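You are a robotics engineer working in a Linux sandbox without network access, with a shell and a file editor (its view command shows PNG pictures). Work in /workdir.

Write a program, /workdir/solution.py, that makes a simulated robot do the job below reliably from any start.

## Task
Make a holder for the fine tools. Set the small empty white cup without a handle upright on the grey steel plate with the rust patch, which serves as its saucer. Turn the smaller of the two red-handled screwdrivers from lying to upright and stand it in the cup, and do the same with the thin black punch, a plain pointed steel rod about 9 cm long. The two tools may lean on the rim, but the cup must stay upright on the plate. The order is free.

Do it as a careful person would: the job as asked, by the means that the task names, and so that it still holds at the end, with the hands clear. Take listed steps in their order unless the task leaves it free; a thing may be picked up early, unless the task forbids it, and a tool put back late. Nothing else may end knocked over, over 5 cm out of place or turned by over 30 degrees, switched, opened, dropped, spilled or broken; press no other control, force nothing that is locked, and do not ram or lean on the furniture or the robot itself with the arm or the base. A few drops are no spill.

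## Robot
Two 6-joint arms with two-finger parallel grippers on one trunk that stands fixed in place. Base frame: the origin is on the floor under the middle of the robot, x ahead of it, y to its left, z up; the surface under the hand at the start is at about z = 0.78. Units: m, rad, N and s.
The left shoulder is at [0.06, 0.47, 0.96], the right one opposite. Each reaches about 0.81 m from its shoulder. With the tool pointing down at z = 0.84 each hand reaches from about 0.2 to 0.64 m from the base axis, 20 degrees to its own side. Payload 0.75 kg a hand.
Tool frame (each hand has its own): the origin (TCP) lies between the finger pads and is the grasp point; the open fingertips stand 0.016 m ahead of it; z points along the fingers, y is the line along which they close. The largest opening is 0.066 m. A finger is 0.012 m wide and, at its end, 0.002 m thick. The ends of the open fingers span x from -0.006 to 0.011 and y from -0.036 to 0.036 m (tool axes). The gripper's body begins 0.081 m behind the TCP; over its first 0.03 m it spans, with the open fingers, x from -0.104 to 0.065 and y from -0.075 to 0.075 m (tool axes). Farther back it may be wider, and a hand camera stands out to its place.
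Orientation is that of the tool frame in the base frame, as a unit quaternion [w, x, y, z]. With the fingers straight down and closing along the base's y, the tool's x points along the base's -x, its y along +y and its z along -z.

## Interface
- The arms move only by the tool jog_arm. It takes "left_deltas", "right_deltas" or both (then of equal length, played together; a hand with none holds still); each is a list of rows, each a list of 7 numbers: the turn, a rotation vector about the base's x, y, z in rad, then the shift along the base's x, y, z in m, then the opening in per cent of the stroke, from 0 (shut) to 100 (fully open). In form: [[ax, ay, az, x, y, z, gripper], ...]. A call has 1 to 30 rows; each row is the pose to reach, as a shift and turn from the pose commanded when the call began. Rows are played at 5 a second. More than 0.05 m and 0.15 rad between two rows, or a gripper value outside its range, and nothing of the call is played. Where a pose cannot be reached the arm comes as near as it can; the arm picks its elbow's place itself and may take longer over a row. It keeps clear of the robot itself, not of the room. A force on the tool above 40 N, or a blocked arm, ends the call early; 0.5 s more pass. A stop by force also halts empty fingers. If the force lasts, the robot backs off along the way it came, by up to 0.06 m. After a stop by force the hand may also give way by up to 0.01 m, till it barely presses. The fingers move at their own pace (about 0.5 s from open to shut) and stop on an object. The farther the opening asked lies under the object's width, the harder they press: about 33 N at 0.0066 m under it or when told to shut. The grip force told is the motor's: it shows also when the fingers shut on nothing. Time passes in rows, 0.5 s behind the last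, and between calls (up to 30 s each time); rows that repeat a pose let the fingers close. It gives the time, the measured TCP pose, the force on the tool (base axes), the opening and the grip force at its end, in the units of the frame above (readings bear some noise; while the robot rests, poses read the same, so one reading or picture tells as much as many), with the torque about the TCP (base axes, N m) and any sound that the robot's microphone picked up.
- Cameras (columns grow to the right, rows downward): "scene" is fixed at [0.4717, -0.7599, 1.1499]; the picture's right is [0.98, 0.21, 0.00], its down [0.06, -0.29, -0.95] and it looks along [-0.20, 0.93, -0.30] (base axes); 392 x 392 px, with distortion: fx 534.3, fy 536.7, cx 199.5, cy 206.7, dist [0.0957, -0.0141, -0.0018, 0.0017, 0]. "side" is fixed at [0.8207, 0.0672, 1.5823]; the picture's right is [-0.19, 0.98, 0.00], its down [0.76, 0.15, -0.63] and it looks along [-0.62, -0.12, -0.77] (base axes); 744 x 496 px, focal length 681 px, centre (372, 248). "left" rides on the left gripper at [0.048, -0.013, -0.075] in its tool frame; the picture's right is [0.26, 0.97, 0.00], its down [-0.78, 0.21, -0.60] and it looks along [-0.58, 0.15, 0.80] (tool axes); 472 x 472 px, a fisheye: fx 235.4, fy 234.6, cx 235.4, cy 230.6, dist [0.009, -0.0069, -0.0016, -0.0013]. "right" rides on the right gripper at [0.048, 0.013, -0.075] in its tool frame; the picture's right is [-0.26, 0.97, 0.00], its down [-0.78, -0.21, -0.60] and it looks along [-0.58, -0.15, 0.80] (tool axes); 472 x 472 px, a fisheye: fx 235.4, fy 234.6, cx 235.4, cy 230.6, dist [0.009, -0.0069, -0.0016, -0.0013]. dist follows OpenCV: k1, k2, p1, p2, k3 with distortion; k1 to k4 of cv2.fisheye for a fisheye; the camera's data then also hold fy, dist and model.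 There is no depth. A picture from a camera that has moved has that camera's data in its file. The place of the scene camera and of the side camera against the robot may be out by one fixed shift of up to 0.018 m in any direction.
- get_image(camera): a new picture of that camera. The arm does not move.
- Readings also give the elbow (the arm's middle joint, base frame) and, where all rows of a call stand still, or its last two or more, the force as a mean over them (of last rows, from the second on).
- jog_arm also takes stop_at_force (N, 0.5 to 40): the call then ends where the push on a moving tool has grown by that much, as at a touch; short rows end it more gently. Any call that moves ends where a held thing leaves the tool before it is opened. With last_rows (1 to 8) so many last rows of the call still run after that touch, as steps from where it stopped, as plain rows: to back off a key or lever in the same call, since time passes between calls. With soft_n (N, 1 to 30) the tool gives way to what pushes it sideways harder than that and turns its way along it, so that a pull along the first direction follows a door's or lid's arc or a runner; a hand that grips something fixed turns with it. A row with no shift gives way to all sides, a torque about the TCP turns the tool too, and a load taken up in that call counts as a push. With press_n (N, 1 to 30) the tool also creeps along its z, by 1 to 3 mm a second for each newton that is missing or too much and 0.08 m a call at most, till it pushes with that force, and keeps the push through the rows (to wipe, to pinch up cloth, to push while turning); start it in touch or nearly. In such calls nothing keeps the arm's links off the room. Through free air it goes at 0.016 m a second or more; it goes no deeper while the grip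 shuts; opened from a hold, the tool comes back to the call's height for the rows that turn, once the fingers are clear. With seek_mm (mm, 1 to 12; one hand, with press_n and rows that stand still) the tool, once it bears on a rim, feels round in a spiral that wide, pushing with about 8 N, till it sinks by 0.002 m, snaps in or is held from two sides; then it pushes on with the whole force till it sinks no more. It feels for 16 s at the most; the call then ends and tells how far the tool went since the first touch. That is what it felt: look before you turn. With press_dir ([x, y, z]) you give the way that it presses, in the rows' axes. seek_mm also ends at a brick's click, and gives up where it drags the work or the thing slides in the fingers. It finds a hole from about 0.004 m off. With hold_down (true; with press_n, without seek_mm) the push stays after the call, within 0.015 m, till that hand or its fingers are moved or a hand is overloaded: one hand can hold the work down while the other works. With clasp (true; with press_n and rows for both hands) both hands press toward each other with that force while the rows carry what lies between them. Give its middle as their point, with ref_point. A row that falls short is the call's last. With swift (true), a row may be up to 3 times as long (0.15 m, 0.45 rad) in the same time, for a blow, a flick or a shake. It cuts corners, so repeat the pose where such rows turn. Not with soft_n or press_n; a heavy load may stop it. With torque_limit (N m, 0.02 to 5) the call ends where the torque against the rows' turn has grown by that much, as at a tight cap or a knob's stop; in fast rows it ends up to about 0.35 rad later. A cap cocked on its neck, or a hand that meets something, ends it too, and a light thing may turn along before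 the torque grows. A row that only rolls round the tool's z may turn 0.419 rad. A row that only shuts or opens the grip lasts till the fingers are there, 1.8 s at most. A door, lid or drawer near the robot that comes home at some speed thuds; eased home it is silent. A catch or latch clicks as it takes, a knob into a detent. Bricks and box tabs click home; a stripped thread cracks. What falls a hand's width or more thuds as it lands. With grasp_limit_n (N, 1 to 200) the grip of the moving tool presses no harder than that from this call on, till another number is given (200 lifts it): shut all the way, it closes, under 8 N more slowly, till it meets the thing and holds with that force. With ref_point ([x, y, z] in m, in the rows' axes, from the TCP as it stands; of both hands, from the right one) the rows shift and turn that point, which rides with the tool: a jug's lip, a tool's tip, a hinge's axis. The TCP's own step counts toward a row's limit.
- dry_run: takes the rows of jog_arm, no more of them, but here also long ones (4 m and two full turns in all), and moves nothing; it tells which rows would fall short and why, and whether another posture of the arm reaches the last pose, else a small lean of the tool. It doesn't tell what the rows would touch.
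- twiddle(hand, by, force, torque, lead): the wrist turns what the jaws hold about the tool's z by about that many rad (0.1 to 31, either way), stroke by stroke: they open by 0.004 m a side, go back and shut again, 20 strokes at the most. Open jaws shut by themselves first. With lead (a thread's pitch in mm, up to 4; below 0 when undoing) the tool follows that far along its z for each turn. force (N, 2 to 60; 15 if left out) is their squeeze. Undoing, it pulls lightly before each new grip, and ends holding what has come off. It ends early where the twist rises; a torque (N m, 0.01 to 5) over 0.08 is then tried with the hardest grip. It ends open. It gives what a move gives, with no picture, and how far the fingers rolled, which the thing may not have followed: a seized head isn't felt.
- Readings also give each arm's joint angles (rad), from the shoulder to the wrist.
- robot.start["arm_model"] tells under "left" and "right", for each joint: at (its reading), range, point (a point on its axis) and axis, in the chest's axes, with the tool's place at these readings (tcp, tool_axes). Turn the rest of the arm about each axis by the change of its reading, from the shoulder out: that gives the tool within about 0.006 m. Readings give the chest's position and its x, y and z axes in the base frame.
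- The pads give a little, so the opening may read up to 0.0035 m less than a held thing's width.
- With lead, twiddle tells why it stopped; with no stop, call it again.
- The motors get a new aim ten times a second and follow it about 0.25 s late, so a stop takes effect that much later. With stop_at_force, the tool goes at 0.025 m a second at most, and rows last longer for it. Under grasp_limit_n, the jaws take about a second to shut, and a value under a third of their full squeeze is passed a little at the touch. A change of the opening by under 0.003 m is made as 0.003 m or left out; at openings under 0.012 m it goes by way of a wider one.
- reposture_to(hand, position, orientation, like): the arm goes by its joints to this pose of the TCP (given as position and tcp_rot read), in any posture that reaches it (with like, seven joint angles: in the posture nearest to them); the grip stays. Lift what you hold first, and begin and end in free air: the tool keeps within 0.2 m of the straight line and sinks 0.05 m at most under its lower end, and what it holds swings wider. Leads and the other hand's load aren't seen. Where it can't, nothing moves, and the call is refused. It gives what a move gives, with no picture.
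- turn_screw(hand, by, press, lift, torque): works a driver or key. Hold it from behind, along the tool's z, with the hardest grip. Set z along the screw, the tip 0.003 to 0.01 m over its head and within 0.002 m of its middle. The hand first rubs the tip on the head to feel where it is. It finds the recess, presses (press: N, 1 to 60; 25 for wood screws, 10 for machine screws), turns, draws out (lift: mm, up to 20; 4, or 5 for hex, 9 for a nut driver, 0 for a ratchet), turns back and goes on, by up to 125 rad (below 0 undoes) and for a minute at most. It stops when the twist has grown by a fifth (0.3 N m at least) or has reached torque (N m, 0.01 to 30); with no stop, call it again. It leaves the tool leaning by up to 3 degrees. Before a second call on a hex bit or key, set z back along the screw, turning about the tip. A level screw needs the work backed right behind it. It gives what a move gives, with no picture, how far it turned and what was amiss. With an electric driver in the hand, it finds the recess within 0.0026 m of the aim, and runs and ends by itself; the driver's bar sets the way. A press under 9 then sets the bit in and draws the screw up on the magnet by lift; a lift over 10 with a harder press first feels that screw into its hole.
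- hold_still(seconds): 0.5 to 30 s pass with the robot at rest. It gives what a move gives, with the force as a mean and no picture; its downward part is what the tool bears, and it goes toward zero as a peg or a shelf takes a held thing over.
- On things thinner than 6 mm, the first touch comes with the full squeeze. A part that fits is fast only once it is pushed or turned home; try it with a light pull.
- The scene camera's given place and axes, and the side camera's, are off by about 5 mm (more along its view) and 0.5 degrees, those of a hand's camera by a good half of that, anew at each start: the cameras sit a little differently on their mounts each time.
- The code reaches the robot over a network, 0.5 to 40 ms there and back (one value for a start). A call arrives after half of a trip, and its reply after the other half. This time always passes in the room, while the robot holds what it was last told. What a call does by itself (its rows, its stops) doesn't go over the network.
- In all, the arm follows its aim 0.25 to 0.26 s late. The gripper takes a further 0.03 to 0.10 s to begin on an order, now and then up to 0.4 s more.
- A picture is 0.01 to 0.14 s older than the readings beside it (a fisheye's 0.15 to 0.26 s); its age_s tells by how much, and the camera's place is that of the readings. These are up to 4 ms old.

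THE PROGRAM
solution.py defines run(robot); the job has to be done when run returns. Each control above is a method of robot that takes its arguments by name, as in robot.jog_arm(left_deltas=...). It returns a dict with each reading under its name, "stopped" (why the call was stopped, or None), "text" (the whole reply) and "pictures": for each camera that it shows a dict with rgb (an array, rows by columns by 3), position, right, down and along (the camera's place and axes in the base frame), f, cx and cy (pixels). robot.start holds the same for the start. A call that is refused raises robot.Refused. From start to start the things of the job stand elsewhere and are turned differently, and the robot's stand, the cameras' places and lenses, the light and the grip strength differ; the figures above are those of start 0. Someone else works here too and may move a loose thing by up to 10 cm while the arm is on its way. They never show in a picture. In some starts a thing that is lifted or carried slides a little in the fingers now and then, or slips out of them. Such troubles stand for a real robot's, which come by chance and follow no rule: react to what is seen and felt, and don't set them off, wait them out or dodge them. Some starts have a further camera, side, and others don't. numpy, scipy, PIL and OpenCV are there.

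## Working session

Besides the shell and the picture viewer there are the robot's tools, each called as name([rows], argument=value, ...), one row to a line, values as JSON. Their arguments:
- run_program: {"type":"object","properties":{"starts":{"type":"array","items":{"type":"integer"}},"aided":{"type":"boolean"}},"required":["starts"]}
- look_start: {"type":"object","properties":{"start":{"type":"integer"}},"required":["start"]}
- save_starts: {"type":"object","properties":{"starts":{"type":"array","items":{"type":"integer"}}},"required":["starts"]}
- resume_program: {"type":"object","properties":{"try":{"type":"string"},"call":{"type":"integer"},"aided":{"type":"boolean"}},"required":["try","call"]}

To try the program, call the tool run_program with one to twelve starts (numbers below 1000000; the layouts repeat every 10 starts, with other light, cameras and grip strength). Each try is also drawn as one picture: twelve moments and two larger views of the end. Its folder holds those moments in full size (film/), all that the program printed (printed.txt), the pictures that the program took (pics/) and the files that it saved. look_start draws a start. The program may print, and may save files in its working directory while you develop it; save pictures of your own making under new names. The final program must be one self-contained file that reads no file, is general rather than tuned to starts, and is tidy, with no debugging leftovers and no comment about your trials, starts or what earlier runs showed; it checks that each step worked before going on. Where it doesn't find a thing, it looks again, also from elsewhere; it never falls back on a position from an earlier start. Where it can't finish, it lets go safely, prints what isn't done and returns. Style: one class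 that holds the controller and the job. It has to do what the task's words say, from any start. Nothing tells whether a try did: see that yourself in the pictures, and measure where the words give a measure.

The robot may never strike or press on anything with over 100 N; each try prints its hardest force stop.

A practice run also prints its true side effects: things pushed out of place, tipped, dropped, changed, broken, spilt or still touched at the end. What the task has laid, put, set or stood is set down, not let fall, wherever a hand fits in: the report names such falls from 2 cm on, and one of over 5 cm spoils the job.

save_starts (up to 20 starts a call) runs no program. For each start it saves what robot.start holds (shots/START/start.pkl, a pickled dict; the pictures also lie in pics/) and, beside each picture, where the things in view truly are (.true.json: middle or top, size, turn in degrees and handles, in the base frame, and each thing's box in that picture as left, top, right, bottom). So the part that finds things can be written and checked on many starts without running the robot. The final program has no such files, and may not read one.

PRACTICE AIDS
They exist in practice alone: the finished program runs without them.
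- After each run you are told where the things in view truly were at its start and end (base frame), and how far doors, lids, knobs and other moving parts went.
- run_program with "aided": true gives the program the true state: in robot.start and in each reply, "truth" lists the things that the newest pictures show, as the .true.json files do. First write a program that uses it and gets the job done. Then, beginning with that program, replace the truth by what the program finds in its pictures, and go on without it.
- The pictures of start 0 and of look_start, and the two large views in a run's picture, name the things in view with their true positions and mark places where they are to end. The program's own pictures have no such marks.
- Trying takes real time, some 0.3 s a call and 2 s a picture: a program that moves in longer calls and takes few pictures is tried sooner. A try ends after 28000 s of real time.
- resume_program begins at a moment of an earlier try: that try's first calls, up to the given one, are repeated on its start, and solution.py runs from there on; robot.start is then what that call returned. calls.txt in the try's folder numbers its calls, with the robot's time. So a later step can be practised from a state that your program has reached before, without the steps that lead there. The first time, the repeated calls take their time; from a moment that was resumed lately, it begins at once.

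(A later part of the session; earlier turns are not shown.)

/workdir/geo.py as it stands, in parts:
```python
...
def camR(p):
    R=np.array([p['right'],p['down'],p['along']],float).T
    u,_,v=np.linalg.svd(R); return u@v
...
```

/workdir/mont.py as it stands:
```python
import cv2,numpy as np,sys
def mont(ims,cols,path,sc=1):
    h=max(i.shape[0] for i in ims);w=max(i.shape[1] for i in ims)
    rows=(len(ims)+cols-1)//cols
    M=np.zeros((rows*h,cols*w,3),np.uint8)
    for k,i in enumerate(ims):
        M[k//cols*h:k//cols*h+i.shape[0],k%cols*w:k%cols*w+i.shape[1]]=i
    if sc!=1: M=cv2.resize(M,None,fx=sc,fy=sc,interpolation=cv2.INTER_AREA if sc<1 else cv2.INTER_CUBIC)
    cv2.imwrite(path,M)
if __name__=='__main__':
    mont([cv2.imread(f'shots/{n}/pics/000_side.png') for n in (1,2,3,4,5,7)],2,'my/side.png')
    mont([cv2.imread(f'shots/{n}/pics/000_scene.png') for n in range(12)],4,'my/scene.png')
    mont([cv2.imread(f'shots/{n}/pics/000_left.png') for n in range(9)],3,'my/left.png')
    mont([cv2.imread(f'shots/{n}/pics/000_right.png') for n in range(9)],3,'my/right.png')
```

```bash
cd /workdir; ls runs/002_start0 runs/002_start0/*/ | head -80 | tr '\n' ' '; head -c 9000 runs/002_start0/printed.txt
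```

```text
runs/002_start0: calls.txt film film.png log.pkl pics printed.txt solution.py  runs/002_start0/film/: 00_0s.png 01_6s.png 02_19s.png 03_26s.png 04_31s.png 05_42s.png 06_48s.png 07_59s.png 08_65s.png 09_70s.png 10_76s.png 11_78s.png  runs/002_start0/pics/: 000_left.json 000_left.png 000_right.json 000_right.png 000_scene.json 000_scene.png 000_side.json 000_side.png 002_left.json 002_left.png 004_left.json 004_left.png 007_left.json 007_left.png 009_left.json 009_left.png 010_side.json 010_side.png 012_left.json 012_left.png 013_side.json 013_side.png 016_left.json 016_left.png 017_side.json 017_side.png 019_left.json 019_left.png 020_side.json 020_side.png 022_left.json 022_left.png 023_side.json 023_side.png 026_left.json 026_left.png 028_left.json 028_left.png 030_left.json 030_left.png 033_left.json 033_left.png 035_left.json 035_left.png 037_right.json 037_right.png 040_right.json 040_right.png 042_right.json 042_right.png 044_right.json 044_right.png 047_right.json 047_right.png 091_right.json 091_right.png ['Refused', 'start']
left [0.33 0.2  1.  ] err [-2.   3.  -4.3] [0.5 1.1 0.1] F [12.1, -13.6, 3.8] None [] t 2.2 2.1 [0.78, 0.096, 0.0, 1.667, 0.007, 1.398, 0.778]
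t: 2.2
left_position: [0.328, 0.203, 0.9957]
left_tcp_rot: [-0.01, -0.001, 1.0, 0.004]
left_contact_force: [12.1, -13.6, 3.8]
left_mean force: [11.29, -12.58, 2.81]
left_ft_torque: [0.35, 0.23, 0.01]
left_opening: 0.0659
left_grip_force: 0.0
left_joint angles: [0.78, 0.096, 0.0, 1.667, 0.007, 1.398, 0.778]
left_elbow: [0.1229, 0.4079, 1.253]
right_position: [0.3808, -0.3013, 1.0613]
right_tcp_rot: [-0.005, -0.001, 1.0, -0.002]
right_contact_force: [1.5, 2.2, 1.1]
right_mean force: [1.53, 1.46, 2.13]
right_ft_torque: [-0.15, 0.1, -0.04]
right_opening: 0.0659
right_grip_force: 0.1
right_joint angles: [0.483, 0.017, 0.0, 1.546, 0.002, 1.588, 0.482]
right_elbow: [0.1171, -0.4399, 1.2589]
left joints allow a turn about the tool's z of: [3.84, -2.269]
chest position: [-0.0002, 0.0002, 0.96]
chest axes: [[1.0, 0.0, 0.0], [0.0, 1.0, 0.0], [0.0, 0.0, 1.0]]
taken dict_keys(['stopped', 'text', 'taken', 'truth', 'pictures'])
left [0.33 0.2  0.93] err [-4.6  2.8  4.7] [-0.4 -0.2  0.2] F [-12.8, 9.8, -2.3] None [] t 3.9 1.5 [0.649, 0.347, 0.0, 1.585, 0.264, 1.559, 0.602]
left [0.33 0.05 0.93] err [-0.6  6.   2.6] [-0.3 -0.3  0.4] F [-16.3, 20.3, -4.7] None [] t 6.1 1.7 [0.864, 0.73, 0.0, 0.941, 0.335, 1.747, 0.881]
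left [0.36 0.   0.88] err [-3.8  8.5  9.4] [-0.7 -0.5  0.7] F [-9.1, 12.7, -2.0] None [] t 7.4 1.2 [0.88, 1.147, 0.0, 0.284, 0.363, 1.958, 0.984]
left [0.36 0.   0.88] err [-4.1  9.3 22.6] [-1.6 -0.4 44.9] F [-17.6, 19.7, 5.7] None [] t 8.2 0.8 [0.88, 1.122, 0.0, 0.288, 0.363, 1.967, 0.976]
left [0.36 0.   0.88] err [ -6.3  12.9 -11.5] [-10.5 -13.6  39.6] F [6.8, -9.6, -4.7] None [] t 12.0 3.1 [1.073, 0.614, 0.0, 1.337, -0.243, 0.99, 2.669]
left [0.36 0.2  0.88] err [-7.  -9.2 -1.8] [-21.6 -25.6  24.8] F [6.9, -12.9, -6.9] None [] t 14.0 1.6 [1.065, 0.305, 0.0, 1.955, -0.799, 1.005, 3.054]
left [0.37 0.23 0.85] err [-14.7 -30.6  23.1] [-21.3 -25.7  24.9] F [7.3, -14.1, -5.2] None [] t 14.8 0.7 [1.049, 0.305, 0.0, 1.979, -0.815, 0.986, 3.067]
left [0.36 0.1  0.95] err [-13.9 -27.8  32. ] [-20.   28.6  25.1] F [-7.7, 7.0, -0.1] None [] t 18.8 3.2 [0.815, 0.152, 0.0, 1.778, 0.517, 0.719, 0.239]
left [ 0.42 -0.05  0.93] err [-12.5 -27.   29.1] [-21.7  37.    4.6] F [-7.4, 13.5, 4.6] None [] t 20.9 2.1 [0.897, 0.565, 0.0, 1.471, 1.511, 0.358, -0.841]
left [ 0.42 -0.05  0.9 ] err [-12.4 -32.2  34.8] [-21.4  35.6 -10.7] F [0.6, -4.3, 6.3] None [] t 22.5 1.8 [0.901, 0.689, 0.0, 1.597, 2.545, 0.684, -1.97]
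left [0.36 0.1  0.98] err [-13.5 -30.3  31.7] [-13.7  10.8  39. ] F [-13.3, 13.8, -5.0] None [] t 26.1 4.1 [0.845, 0.36, 0.0, 1.271, 0.267, 1.368, 0.97]
left [0.3  0.2  1.05] err [ -7.7 -35.2  25.5] [-16.1   2.7  39.2] F [10.7, -10.1, 3.0] None [] t 28.1 2.6 [0.845, -0.08, 0.0, 1.639, 0.148, 1.344, 1.517]
right [ 0.4  -0.25  0.98] err [-3.7 -0.9 -1.5] [-0.2 -0.5 -0.1] F [-16.0, -7.5, -3.9] None [] t 29.8 1.6 [0.483, 0.422, 0.0, 1.311, 0.195, 1.789, 0.49]
right [ 0.42 -0.25  0.9 ] err [-2.2  0.   3.1] [ 0.1 -0.5 -0.1] F [-0.8, -0.4, 5.1] None [] t 31.4 1.9 [0.463, 0.557, 0.0, 1.349, 0.188, 1.623, 0.436]
right [ 0.45 -0.25  0.9 ] err [ -2.5  -2.  -10.7] [-0.6  1.3  0.1] F [15.7, 8.7, -1.2] None [] t 33.1 2.0 [0.511, 0.415, 0.0, 1.573, 0.003, 1.18, 0.508]
right [ 0.42 -0.1   0.9 ] err [ 1.3 -1.5 -1. ] [ 0.  -0.  -0.6] F [-21.8, -23.6, -4.0] None [] t 35.3 2.3 [0.763, 0.979, 0.0, 0.562, 0.091, 1.939, 0.265]
right [ 0.36 -0.03  0.86] err [ -3.6  -4.6 -16.7] [-1.3  1.4 -0.5] F [10.1, 14.3, -3.4] None [] t 37.1 1.7 [0.969, 1.201, 0.0, 0.316, 0.014, 2.005, 0.019]
right hand would fall short: row 1 (row 1: joint 2 at its end (1 is at the shoulder); short by 0.497 m and 0.0 rad; no clear posture reaches the last pose from here)
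right [ 0.362 -0.03   0.86 ] err [-3.  -1.5 -0.6] [ 0.3  0.4 -0.3] F [-7.0, -9.1, 1.0] None [] t 38.2 1.0 [0.967, 1.199, 0.0, 0.26, 0.014, 2.033, 0.014]
right [ 0.364 -0.03   0.86 ] err [-3.6 -2.  -1.2] [ 0.3  0.4 -0.3] F [-4.8, -5.8, 1.3] None [] t 39.4 1.2 [0.965, 1.211, 0.0, 0.236, 0.014, 2.044, 0.012]
right [ 0.366 -0.03   0.86 ] err [-5.1 -2.5 -0.6] [ 0.2  0.5 -0.3] F [-4.2, -5.4, 3.1] None [] t 40.1 0.7 [0.963, 1.213, 0.0, 0.23, 0.014, 2.049, 0.01]
right [ 0.368 -0.03   0.86 ] err [-5.6 -2.7 -0.5] [ 0.4  0.4 -0.3] F [-3.4, -3.2, 3.4] None [] t 41.2 1.0 [0.962, 1.22, 0.0, 0.218, 0.012, 2.053, 0.009]
right [ 0.37 -0.03  0.86] err [-6.  -3.8 -0.5] [ 0.4  0.4 -0.5] F [-1.8, -2.0, 3.4] None [] t 42.4 1.3 [0.958, 1.223, 0.0, 0.211, 0.012, 2.056, 0.005]
right [ 0.372 -0.03   0.86 ] err [-7.1 -4.5 -2. ] [ 0.2  0.2 -0.4] F [-1.0, -1.8, 3.2] None [] t 43.5 1.7 [0.958, 1.225, 0.0, 0.209, 0.007, 2.053, 0.005]
right [ 0.372 -0.028  0.86 ] err [-7.  -6.5 -2. ] [ 0.3  0.1 -0.4] F [-2.1, -1.6, 3.1] None [] t 44.2 0.9 [0.958, 1.225, 0.0, 0.209, 0.007, 2.053, 0.005]
right [ 0.372 -0.026  0.86 ] err [-6.9 -8.5 -2. ] [ 0.3  0.1 -0.4] F [-2.0, -1.5, 4.1] None [] t 45.4 1.2 [0.958, 1.225, 0.0, 0.209, 0.007, 2.053, 0.005]
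right [ 0.372 -0.024  0.86 ] err [ -6.8 -10.3  -2.3] [ 0.3  0.1 -0.4] F [-1.8, -2.7, 4.0] None [] t 46.5 0.9 [0.958, 1.227, 0.0, 0.209, 0.007, 2.053, 0.005]
right [ 0.372 -0.022  0.86 ] err [ -6.8 -12.3  -2.3] [ 0.4  0.1 -0.4] F [-1.4, -1.1, 2.6] None [] t 47.2 0.9 [0.958, 1.227, 0.0, 0.209, 0.007, 2.053, 0.005]
right [ 0.372 -0.02   0.86 ] err [ -6.6 -13.5  -2. ] [ 0.4 -0.1 -0.4] F [-1.3, -2.0, 3.2] None [] t 48.4 1.2 [0.958, 1.227, 0.0, 0.208, 0.007, 2.049, 0.005]
right [ 0.372 -0.018  0.86 ] err [ -7.5 -14.9  -2. ] [ 0.6 -0.1 -0.3] F [-0.5, -1.1, 4.4] None [] t 49.5 1.4 [0.96, 1.227, 0.0, 0.206, 0.007, 2.049, 0.007]
right [ 0.372 -0.018  0.862] err [ -7.5 -14.8  -4. ] [ 0.6 -0.1 -0.3] F [-0.4, -2.9, 4.0] None [] t 50.2 0.9 [0.96, 1.227, 0.0, 0.206, 0.007, 2.049, 0.007]
right [ 0.372 -0.018  0.864] err [ -7.7 -14.6  -6.1] [ 0.6 -0.1 -0.3] F [0.2, -0.5, 2.1] None [] t 51.4 1.3 [0.96, 1.229, 0.0, 0.202, 0.007, 2.051, 0.009]
right [ 0.372 -0.018  0.866] err [ -7.8 -14.9  -9.2] [ 0.3  0.  -0.4] F [0.1, -0.8, 0.4] None [] t 52.5 1.2 [0.96, 1.234, 0.0, 0.197, 0.007, 2.056, 0.009]
right [ 0.372 -0.018  0.868] err [ -7.9 -15.  -11.4] [ 0.3  0.  -0.4] F [-0.6, -0.5, 0.5] None [] t 53.6 1.1 [0.962, 1.234, 0.0, 0.199, 0.007, 2.054, 0.009]
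right [ 0.372 -0.018  0.87 ] err [ -8.9 -16.  -15.6] [-0.2  0.3 -0.3] F [-0.1, 0.9, -1.6] None [] t 54.8 2.0 [0.962, 1.237, 0.0, 0.199, 0.007, 2.059, 0.009]
right [ 0.372 -0.018  0.872] err [ -9.6 -16.3 -17.1] [-0.3  0.5 -0.3] F [0.4, -0.5, -2.4] None [] t 55.9 1.4 [0.962, 1.232, 0.0, 0.209, 0.007, 2.058, 0.009]
right [ 0.36 -0.12  0.83] err [-13.4 -13.3 -16.4] [-0.9  0.7  0.4] F [10.8, 14.3, -5.1] None [] t 58.0 2.3 [0.866, 0.529, 0.0, 1.669, -0.002, 0.963, 0.337]
right [ 0.36  -0.12   0.827] err [-12.3 -13.7 -14.6] [-0.6  0.3  0.1] F [10.7, 12.9, -4.4] None [] t 59.1 1.6 [0.864, 0.527, 0.0, 1.674, -0.002, 0.953, 0.339]
right [ 0.36  -0.12   0.824] err [-12.  -14.2 -12.4] [-0.3  0.2  0.1] F [8.4, 12.3, -2.3] None [] t 60.3 1.4 [0.862, 0.527, 0.0, 1.679, -0.002, 0.942, 0.339]
right [ 0.36  -0.12   0.821] err [-11.4 -13.5  -9.6] [-0.1  0.1  0. ] F [3.2, 4.6, -1.0] None [] t 61.4 0.9 [0.862, 0.527, 0.0, 1.679, -0.002, 0.937, 0.339]
right [ 0.36  -0.12   0.818] err [-11.1 -14.   -7.7] [ 0.1 -0.2  0. ] F [6.1, 9.0, -1.1] None [] t 62.5 1.4 [0.86, 0.527, 0.0, 1.686, -0.002, 0.927, 0.339]
right [ 0.36  -0.12   0.815] err [-10.5 -13.5  -4.9] [ 0.3 -0.4  0. ] F [4.5, 5.2, 0.9] None [] t 63.7 1.3 [0.86, 0.527, 0.0, 1.686, -0.002, 0.922, 0.339]
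right [ 0.36  -0.12   0.812] err [-10.1 -12.9  -2.6] [ 0.5 -0.6 -0.1] F [4.6, 4.6, 2.7] None [] t 64.8 1.1 [0.86, 0.527, 0.0, 1.689, -0.002, 0.913, 0.339]
right [ 0.36  -0.12   0.809] err [ -9.6 -12.4   0.2] [ 0.8 -0.7 -0.1] F [-1.7, -2.2, 4.4] None [] t 65.9 1.6 [0.86, 0.527, 0.0, 1.689, -0.002, 0.908, 0.339]
right [ 0.36  -0.12   0.806] err [ -9.3 -11.9   0.1] [ 0.8 -0.7 -0.1] F [-0.7, -0.8, 5.1] None [] t 67.0 1.3 [0.86, 0.534, 0.0, 1.691, -0.002, 0.899, 0.339]
right [ 0.36  -0.12   0.803] err [ -8.7 -11.8  -0.4] [ 0.8 -0.7 -0.1] F [-0.3, 1.1, 5.4] None [] t 68.2 1.3 [0.86, 0.541, 0.0, 1.691, -0.002, 0.89, 0.339]
right [ 0.36 -0.12  0.8 ] err [ -8.5 -11.1  -0.2] [ 1.  -0.9 -0.1] F [1.3, 2.2, 5.9] None [] t 69.3 1.4 [0.86, 0.546, 0.0, 1.691, -0.002, 0.881, 0.339]
right [ 0.36  -0.12   0.797] err [ -8.4 -11.3   1.4] [ 1.  -0.9 -0.1] F [2.1, 2.7, 5.4] None [] t 70.5 1.4 [0.86, 0.55, 0.0, 1.693, -0.002, 0.876, 0.339]
right [ 0.36  -0.12   0.794] err [ -8.3 -11.2   2.6] [ 1.  -0.9 -0.1] F [1.3, 2.6, 9.8] None [] t 71.6 1.9 [0.86, 0.553, 0.0, 1.695, -0.002, 0.871, 0.339]
right [ 0.36  -0.12   0.791] err [ -8.3 -11.2   5.6] [ 1.  -1.  -0.1] F [0.9, 1.5, 15.9] None [] t 72.7 1.4 [0.86, 0.553, 0.0, 1.695, -0.002, 0.871, 0.339]
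right [ 0.36  -0.12   0.788] err [ -8.2 -11.1   8.6] [ 1.  -1.  -0.2] F [-1.3, -0.6, 21.2] None [] t 73.8 1.6 [0.86, 0.553, 0.0, 1.695, -0.002, 0.869, 0.34]
right [ 0.36  -0.12   0.785] err
```

```bash
cd /workdir; python3 -c "
from mont import *
import glob
d='runs/002_start0/pics/'
mont([cv2.imread(d+f) for f in ['004_left.png','007_left.png','009_left.png','022_left.png','035_left.png','040_right.png','042_right.png','047_right.png','091_right.png']],3,'my/a.png')
mont([cv2.imread(f) for f in sorted(glob.glob(d+'*side.png'))[2:8]],2,'my/b.png')
print(sorted(glob.glob(d+'*side.png')))
"; head -20 runs/002_start0/calls.txt
```

```text
['runs/002_start0/pics/000_side.png', 'runs/002_start0/pics/010_side.png', 'runs/002_start0/pics/013_side.png', 'runs/002_start0/pics/017_side.png', 'runs/002_start0/pics/020_side.png', 'runs/002_start0/pics/023_side.png', 'runs/002_start0/pics/092_side.png']
1 2.2 s jog_arm
2 2.2 s get_image
3 3.9 s jog_arm
4 4.0 s get_image
5 6.1 s jog_arm
6 6.1 s get_image
7 7.4 s jog_arm
8 7.4 s get_image
9 7.4 s get_image
10 8.2 s jog_arm
11 8.2 s get_image
12 8.2 s get_image
13 12.0 s jog_arm
14 12.0 s get_image
15 12.0 s get_image
16 14.0 s jog_arm
17 14.0 s get_image
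18 14.0 s get_image
19 14.8 s jog_arm
20 14.8 s get_image
```

View /workdir/my/a.png

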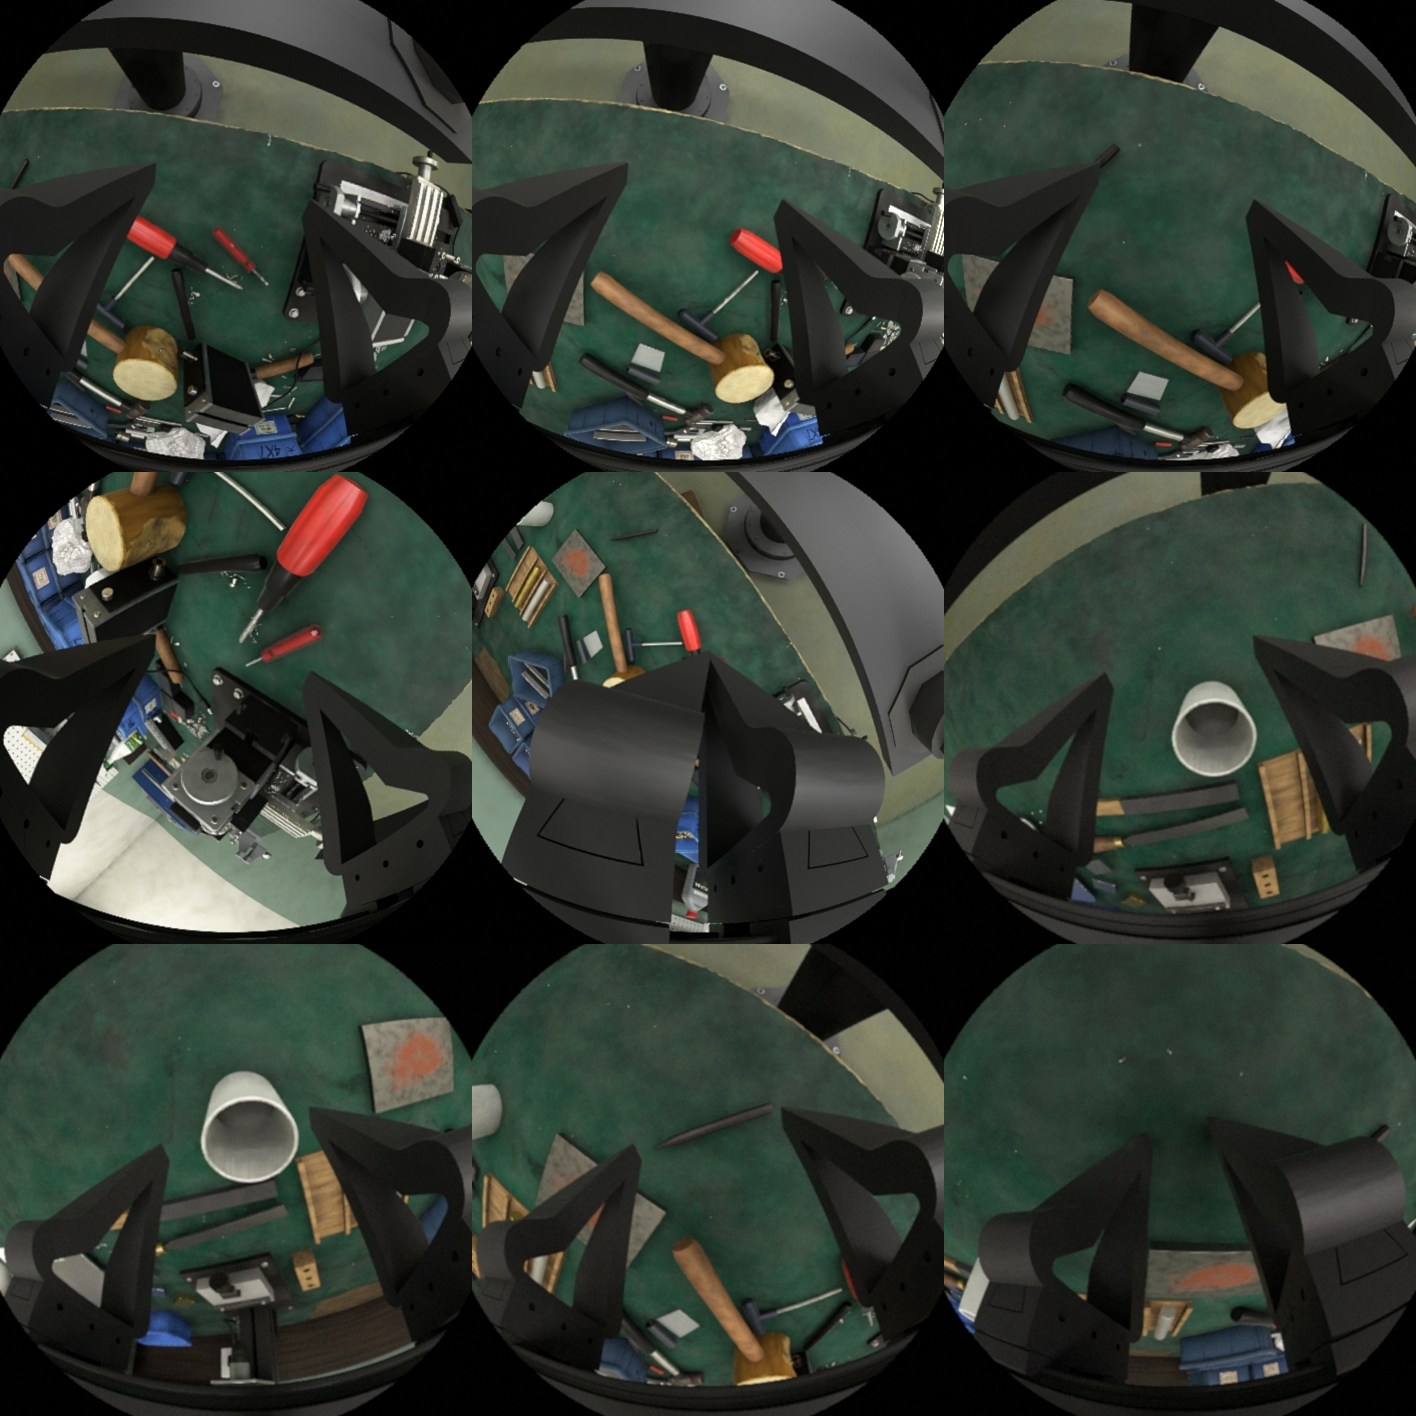

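View /workdir/my/b.png

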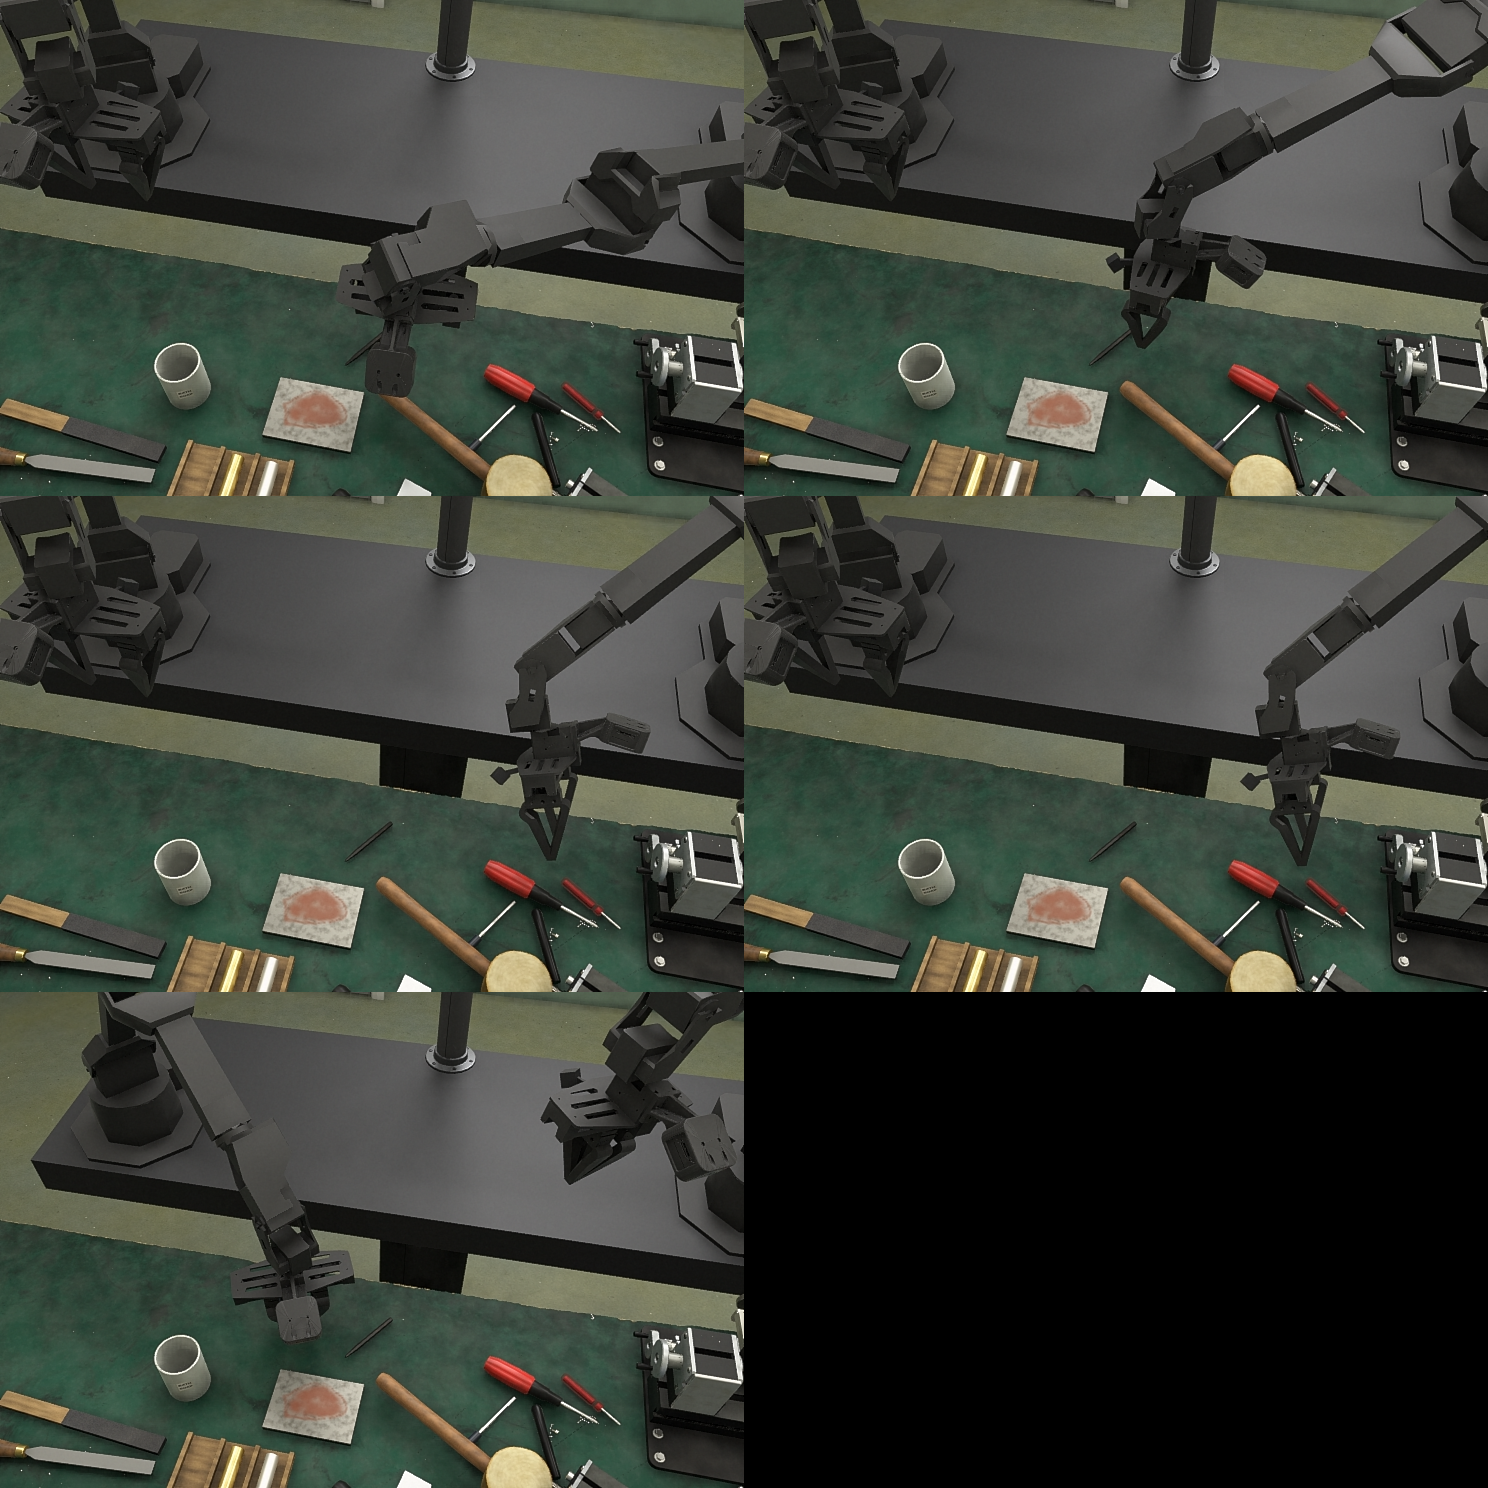

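```bash
cd /workdir; cat > kin.py <<'E'
import numpy as np
from scipy.spatial.transform import Rotation as Rot
def Rz(a): c,s=np.cos(a),np.sin(a); return np.array([[c,-s,0],[s,c,0],[0,0,1.]])
def Ry(a): c,s=np.cos(a),np.sin(a); return np.array([[c,0,s],[0,1.,0],[-s,0,c]])
def Rx(a): c,s=np.cos(a),np.sin(a); return np.array([[1.,0,0],[0,c,-s],[0,s,c]])
def quatR(q): return Rot.from_quat([q[1],q[2],q[3],q[0]]).as_matrix()
L1=np.hypot(0.05955,0.3);B=np.arctan2(0.05955,0.3);L2=0.3;L3=0.1997
def canon(h,q):
    s=-1 if h=='left' else 1
    return np.array([s*q[0],q[1],q[3],s*q[4],q[5],s*q[6]])
def sh(h): return np.array([0.06,0.47 if h=='left' else -0.47,0.96])
def fk(h,q):
    R=Rz(q[0]); p=sh(h)+R@Ry(q[1]+B)[:,2]*L1
    R=R@Ry(q[1]+q[2]); p=p+R[:,2]*L2
    R=R@Rz(q[3])@Ry(q[4])@Rz(q[5]); return p+R[:,2]*L3,R
def ik(h,p,R,near):
    w=p-R[:,2]*L3-sh(h); d=np.linalg.norm(w); r=np.hypot(w[0],w[1])
    c=(d*d-L1*L1-L2*L2)/(2*L1*L2)
    if abs(c)>1: return None
    e=np.arccos(c); a=np.arctan2(r,w[2])-np.arctan2(L2*np.sin(e),L1+L2*c)
    q=[np.arctan2(w[1],w[0]),a-B,e+B]
    M=(Rz(q[0])@Ry(q[1]+q[2])).T@R
    out=[]
    for s in(1,-1):
        out.append(np.array(q+[np.arctan2(s*M[1,2],s*M[0,2]),s*np.arccos(np.clip(M[2,2],-1,1)),np.arctan2(s*M[2,1],-s*M[2,0])]))
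    return min(out,key=lambda x:np.abs(x-near).sum())
E
cat > t2.py <<'E'
from geo import *; from kin import *
np.set_printoptions(precision=4,suppress=True,linewidth=200)
st,log=pickle.load(open('runs/002_start0/log.pkl','rb'))
for c,o,l in log:
    if c in('left','right'):
        q=canon(c,l[c+'_joint angles']);p,R=fk(c,q)
        pr=np.array(l[c+'_position']);Rr=quatR(l[c+'_tcp_rot']); P=o['pictures'][c]
        print(c,(p-pr)*1000,np.degrees(Rot.from_matrix(R@Rr.T).as_rotvec()),Rr.T@(P['position']-pr),np.degrees(Rot.from_matrix(Rr.T@camR(P)).as_rotvec()))
print(log[1][1]['truth'])
E
python3 t2.py
```

```text
left [ 0.2067 -0.2636  0.2462] [ 0.0407 -0.0768 -0.1571] [ 0.048  -0.0134 -0.0739] [-31.1425 -24.0124  72.4688]
left [ 0.0689  0.4036 -0.014 ] [0.0152 0.0578 0.0503] [ 0.048  -0.0133 -0.0738] [-31.1327 -23.9838  72.3289]
left [-0.6555 -0.2347 -0.0158] [-0.0331  0.1135 -0.1142] [ 0.048  -0.0133 -0.0741] [-31.0514 -24.0107  72.434 ]
left [ 0.0827  0.045  -0.1992] [ 0.0289  0.0251 -0.1495] [ 0.0486 -0.0133 -0.0755] [-31.0789 -24.1014  72.5157]
left [ 0.1376 -0.0761 -0.3989] [-0.0578  0.0168  0.0474] [ 0.048  -0.0134 -0.0739] [-30.9996 -24.0838  72.4311]
left [ 0.2544  0.3215 -0.0781] [ 0.0386 -0.0057  0.0354] [ 0.0489 -0.0124 -0.0737] [-31.1599 -23.9569  72.4098]
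left [-0.1637 -0.1704  0.4791] [-0.0549 -0.0095 -0.1025] [ 0.0488 -0.0123 -0.0742] [-31.1677 -23.8947  72.4634]
left [ 0.3645 -0.5308  0.3964] [-0.1221 -0.0219  0.0474] [ 0.0491 -0.0127 -0.0741] [-31.2357 -23.9211  72.392 ]
left [-0.336  -0.1906  0.2009] [-0.0039 -0.0233 -0.084 ] [ 0.0484 -0.013  -0.0737] [-31.1627 -24.0075  72.3365]
left [-0.0535 -0.0971  0.1672] [ 0.0006 -0.0414 -0.1314] [ 0.0486 -0.0125 -0.0737] [-31.0942 -24.0258  72.3665]
left [-0.5793 -0.198  -0.5141] [ 0.1219  0.0982 -0.1107] [ 0.049  -0.0126 -0.074 ] [-31.1633 -23.9432  72.3222]
left [-0.0941 -0.2118 -0.7138] [-0.0126  0.1609 -0.1147] [ 0.0479 -0.013  -0.074 ] [-30.9732 -23.9033  72.4018]
left [ 0.1386  0.0297 -0.0775] [-0.0695 -0.0402 -0.0076] [ 0.0484 -0.0128 -0.0738] [-31.0558 -24.0234  72.3396]
right [ 0.1418 -0.0024  0.565 ] [ 0.0125 -0.0271  0.0331] [ 0.0481  0.0129 -0.074 ] [-25.5485 -33.3956 100.831 ]
right [-0.316   0.1106 -0.1978] [-0.0417  0.1088  0.1209] [ 0.0484  0.0128 -0.0741] [-25.5582 -33.358  100.7488]
right [-0.0992 -0.16    0.0337] [-0.0273  0.1374 -0.0107] [ 0.0482  0.013  -0.074 ] [-25.5324 -33.3511 100.7889]
right [-0.2356  0.1675  0.2671] [0.0231 0.0718 0.1716] [ 0.0479  0.0126 -0.0739] [-25.5761 -33.2795 100.7239]
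right [-0.3358  0.1721  0.3279] [0.0571 0.0009 0.0827] [ 0.048   0.013  -0.0736] [-25.6498 -33.2679 100.7869]
right [ 0.3022 -0.2736 -0.2064] [-0.1119 -0.0767 -0.0459] [ 0.0482  0.013  -0.0736] [-25.5759 -33.4481 100.7544]
[{'name': 'soap cup', 'centre': [0.462, -0.246, 0.815], 'size': [0.054, 0.054, 0.07], 'yaw': 119.0, 'tilt': 0, 'foot_top_z': [0.78, 0.85]}, {'name': 'steel plate', 'centre': [0.465, -0.08, 0.784], 'size': [0.11, 0.08, 0.008], 'yaw': -90.0, 'tilt': 0, 'foot_top_z': [0.78, 0.788]}, {'name': 'small screwdriver', 'centre': [0.389, 0.256, 0.786], 'size': [0.088, 0.012, 0.012], 'yaw': -128.0, 'tilt': 0, 'foot_top_z': [0.78, 0.792]}, {'name': 'centre punch', 'centre': [0.355, -0.034, 0.783], 'size': [0.086, 0.007, 0.007], 'yaw': 145.0, 'tilt': 0, 'foot_top_z': [0.78, 0.787]}, {'name': 'tailstock handwheel', 'centre': [0.376, 0.312, 0.883], 'handles': [[0.381, 0.295, 0.868]], 'moves': 'turns', 'axis': [0.0, 1.0, 0.0], 'pivot': [0.376, 0.315, 0.884], 'now': -0.0, 'shut_open': [0.0, 360.0]}, {'name': 'large screwdriver', 'centre': [0.394, 0.193, 0.792], 'size': [0.15, 0.025, 0.023], 'yaw': -112.0, 'tilt': 0, 'foot_top_z': [0.78, 0.803]}, {'name': 'feed handwheel', 'centre': [0.312, 0.33, 0.815], 'handles': [[0.3, 0.311, 0.814]], 'moves': 'turns', 'axis': [0.0, -1.0, 0.0], 'pivot': [0.313, 0.335, 0.815], 'now': 0.0, 'shut_open': [0.0, 360.0]}, {'name': 'socket screw', 'centre': [0.439, 0.214, 0.783], 'size': [0.008, 0.005, 0.005], 'yaw': 71.0, 'tilt': 0, 'foot_top_z': [0.78, 0.785]}, {'name': 'black lever', 'centre': [0.455, 0.202, 0.787], 'size': [0.09, 0.013, 0.013], 'yaw': -162.0, 'tilt': 0, 'foot_top_z': [0.78, 0.793]}, {'name': 'swarf tangle', 'centre': [0.33, 0.398, 0.829], 'size': [0.016, 0.016, 0.017], 'yaw': -90.0, 'tilt': 0, 'foot_top_z': [0.821, 0.838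]}, {'name': 't-handle key', 'centre': [0.445, 0.135, 0.784], 'size': [0.1, 0.06, 0.013], 'yaw': -35.0, 'tilt': 3, 'foot_top_z': [0.775, 0.793]}, {'name': 'motor shaft', 'centre': [0.515, 0.214, 0.8], 'moves': 'turns', 'axis': [-0.47, -0.88, 0.0], 'pivot': [0.519, 0.221, 0.8], 'now': -0.0, 'shut_open': [0.0, 360.0]}, {'name': 'wooden mallet', 'centre': [0.49, 0.096, 0.811], 'size': [0.213, 0.147, 0.062], 'yaw': -90.0, 'tilt': 0, 'foot_top_z': [0.78, 0.842]}, {'name': 'spare motor', 'centre': [0.542, 0.251, 0.828], 'size': [0.084, 0.042, 0.097], 'yaw': -118.0, 'tilt': 0, 'foot_top_z': [0.78, 0.877]}, {'name': 'cross slide', 'centre': [0.322, 0.443, 0.849], 'moves': 'slides', 'axis': [1.0, 0.0, 0.0], 'now': -0.0, 'shut_open': [-0.022, 0.009]}, {'name': 'lathe carriage', 'centre': [0.316, 0.453, 0.825], 'moves': 'slides', 'axis': [0.0, -1.0, 0.0], 'now': 0.0, 'shut_open': [-0.066, 0.018]}]
```

```bash
cd /workdir; { cat kin.py; cat <<'E'
import pickle,time
def pose(yaw,tilt,roll=0):
    return Rz(np.radians(yaw))@Ry(-np.radians(tilt))@Rx(np.radians(roll))@np.diag([-1.,1,-1])
class J:
    def __init__(s,robot):
        s.r=robot; s.last=robot.start; s.log=[]; s.mv=[]
        s.qc={h:s.q(h) for h in('left','right')}
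        for h in s.qc:
            s.qc[h]=ik(h,np.array(s.last[h+'_position']),pose(0,0),s.qc[h])
        s.g={'left':100,'right':100}
    def q(s,h):
        q=canon(h,s.last[h+'_joint angles'])
        return q
    def mq(s,h,q,g=None,hold=2,**kw):
        q0=s.qc[h]; p0,R0=fk(h,q0); g=s.g[h] if g is None else g
        n=1
        while True:
            P=[fk(h,q0+(q-q0)*k/n) for k in range(n+1)]
            if all(np.linalg.norm(a[0]-b[0])<0.035 and Rot.from_matrix(a[1]@b[1].T).magnitude()<0.13 for a,b in zip(P,P[1:])) and np.abs(q-q0).max()/n<0.15: break
            n+=1
        if n>27:
            s.mq(h,(q+q0)/2,g,0); return s.mq(h,q,g,hold)
        rows=[list(Rot.from_matrix(R@R0.T).as_rotvec())+list(p-p0)+[g] for p,R in P[1:]]
        rows+=[rows[-1]]*hold
        qm0=s.q(h)
        o=s.r.jog_arm(**{h+'_deltas':rows},**kw); s.last=o; s.qc[h]=q; s.g[h]=g
        s.mv.append((h,q0,q,qm0,s.q(h),o))
        print(h,np.round(fk(h,q)[0],3),np.round(q,2),'dq',np.round((q-q0)*1000),'lag',np.round((q-s.q(h))*1000),o['stopped'],o['t'])
        if 'short' in o['text']: print(o['text'])
        return o
    def move(s,h,p,R,g=None,**kw):
        q=ik(h,np.array(p),R,s.qc[h])
        if q is None or np.abs(q[[3,5]]).max()>3 or q[1]>1.2 or q[4]>2.15 or q[4]<-1.8: print('skip',h,p,q); return False
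        s.mq(h,q,g,**kw); return True
    def pic(s,c):
        o=s.r.get_image(camera=c); o.pop('truth',None); s.log.append((c,o,s.last)); return o
def run(robot):
    j=J(robot); rng=np.random.default_rng(1)
    T={t['name']:t for t in robot.start['truth']}
    pl=np.array(T['steel plate']['centre']);sd=np.array(T['small screwdriver']['centre']);cu=np.array(T['soap cup']['centre'])
    j.move('right',[0.25,-0.4,1.05],pose(20,0))
    def wig(h):
        for sg in (1,-1):
            j.mq(h,j.qc[h]+sg*np.array([.06,-.04,-.04,.1,.05,.1]))
            j.pic(h)
    h='left'
    for p,R,w in [([0.33,0.15,1.0],pose(-30,-20),0),([0.34,0.18,0.92],pose(-128,-20),1),([sd[0]-.03,sd[1]-.035,0.85],pose(-128,-22),0),([0.33,0.1,0.95],pose(-50,0),0),([0.33,0.05,0.88],pose(40,0),0),([0.33,0.05,0.88],pose(-50,-10),1),([pl[0]-.05,pl[1]+.07,1.0],pose(-50,40),0),([pl[0]-.05,pl[1]+.07,0.93],pose(-75,55),1),([pl[0]-.02,pl[1]+.03,0.9],pose(-75,60),0),([0.33,0.1,1.0],pose(-50,0),0)]:
        if j.move(h,p,R):
            j.pic(h)
            if w: wig(h)
    for k in range(12):
        j.mq(h,j.qc[h]+(1 if k<6 else -1)*np.array([.01,-.005,-.005,.02,.01,.02]),hold=1)
    j.move('left',[0.25,0.3,1.05],pose(-20,0))
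    h='right'
    for p,R,w in [([0.35,-0.15,1.0],pose(30,-20),0),([cu[0],cu[1],0.96],pose(30,0),1),([cu[0],cu[1],0.89],pose(30,0),0),([pl[0],pl[1],0.92],pose(30,0),0),([pl[0],pl[1],0.85],pose(30,0),0),([0.33,-0.08,0.92],pose(140,-15),0),([0.33,-0.08,0.88],pose(-40,-15),1),([0.33,-0.15,0.98],pose(40,0),0),([pl[0]-.07,pl[1]-.04,0.96],pose(10,50),1),([0.35,-0.15,1.0],pose(30,0),0)]:
        if j.move(h,p,R):
            j.pic(h)
            if w: wig(h)
    for k in range(12):
        j.mq(h,j.qc[h]+(1 if k<6 else -1)*np.array([.01,-.005,-.005,.02,.01,.02]),hold=1)
    # look at the right gripper from the left camera
    j.move('right',[0.38,-0.12,1.0],pose(0,0),g=30)
    j.move('left',[0.35,0.05,1.05],pose(-90,45)); j.pic('left')
    j.move('right',[0.38,-0.12,1.0],pose(90,0),g=30); j.pic('left')
    j.move('right',[0.38,-0.12,1.0],pose(90,0),g=100); j.pic('left')
    pickle.dump((robot.start,j.log,j.mv),open('log.pkl','wb'))
E
} > solution.py
```

```text
(no output)
```

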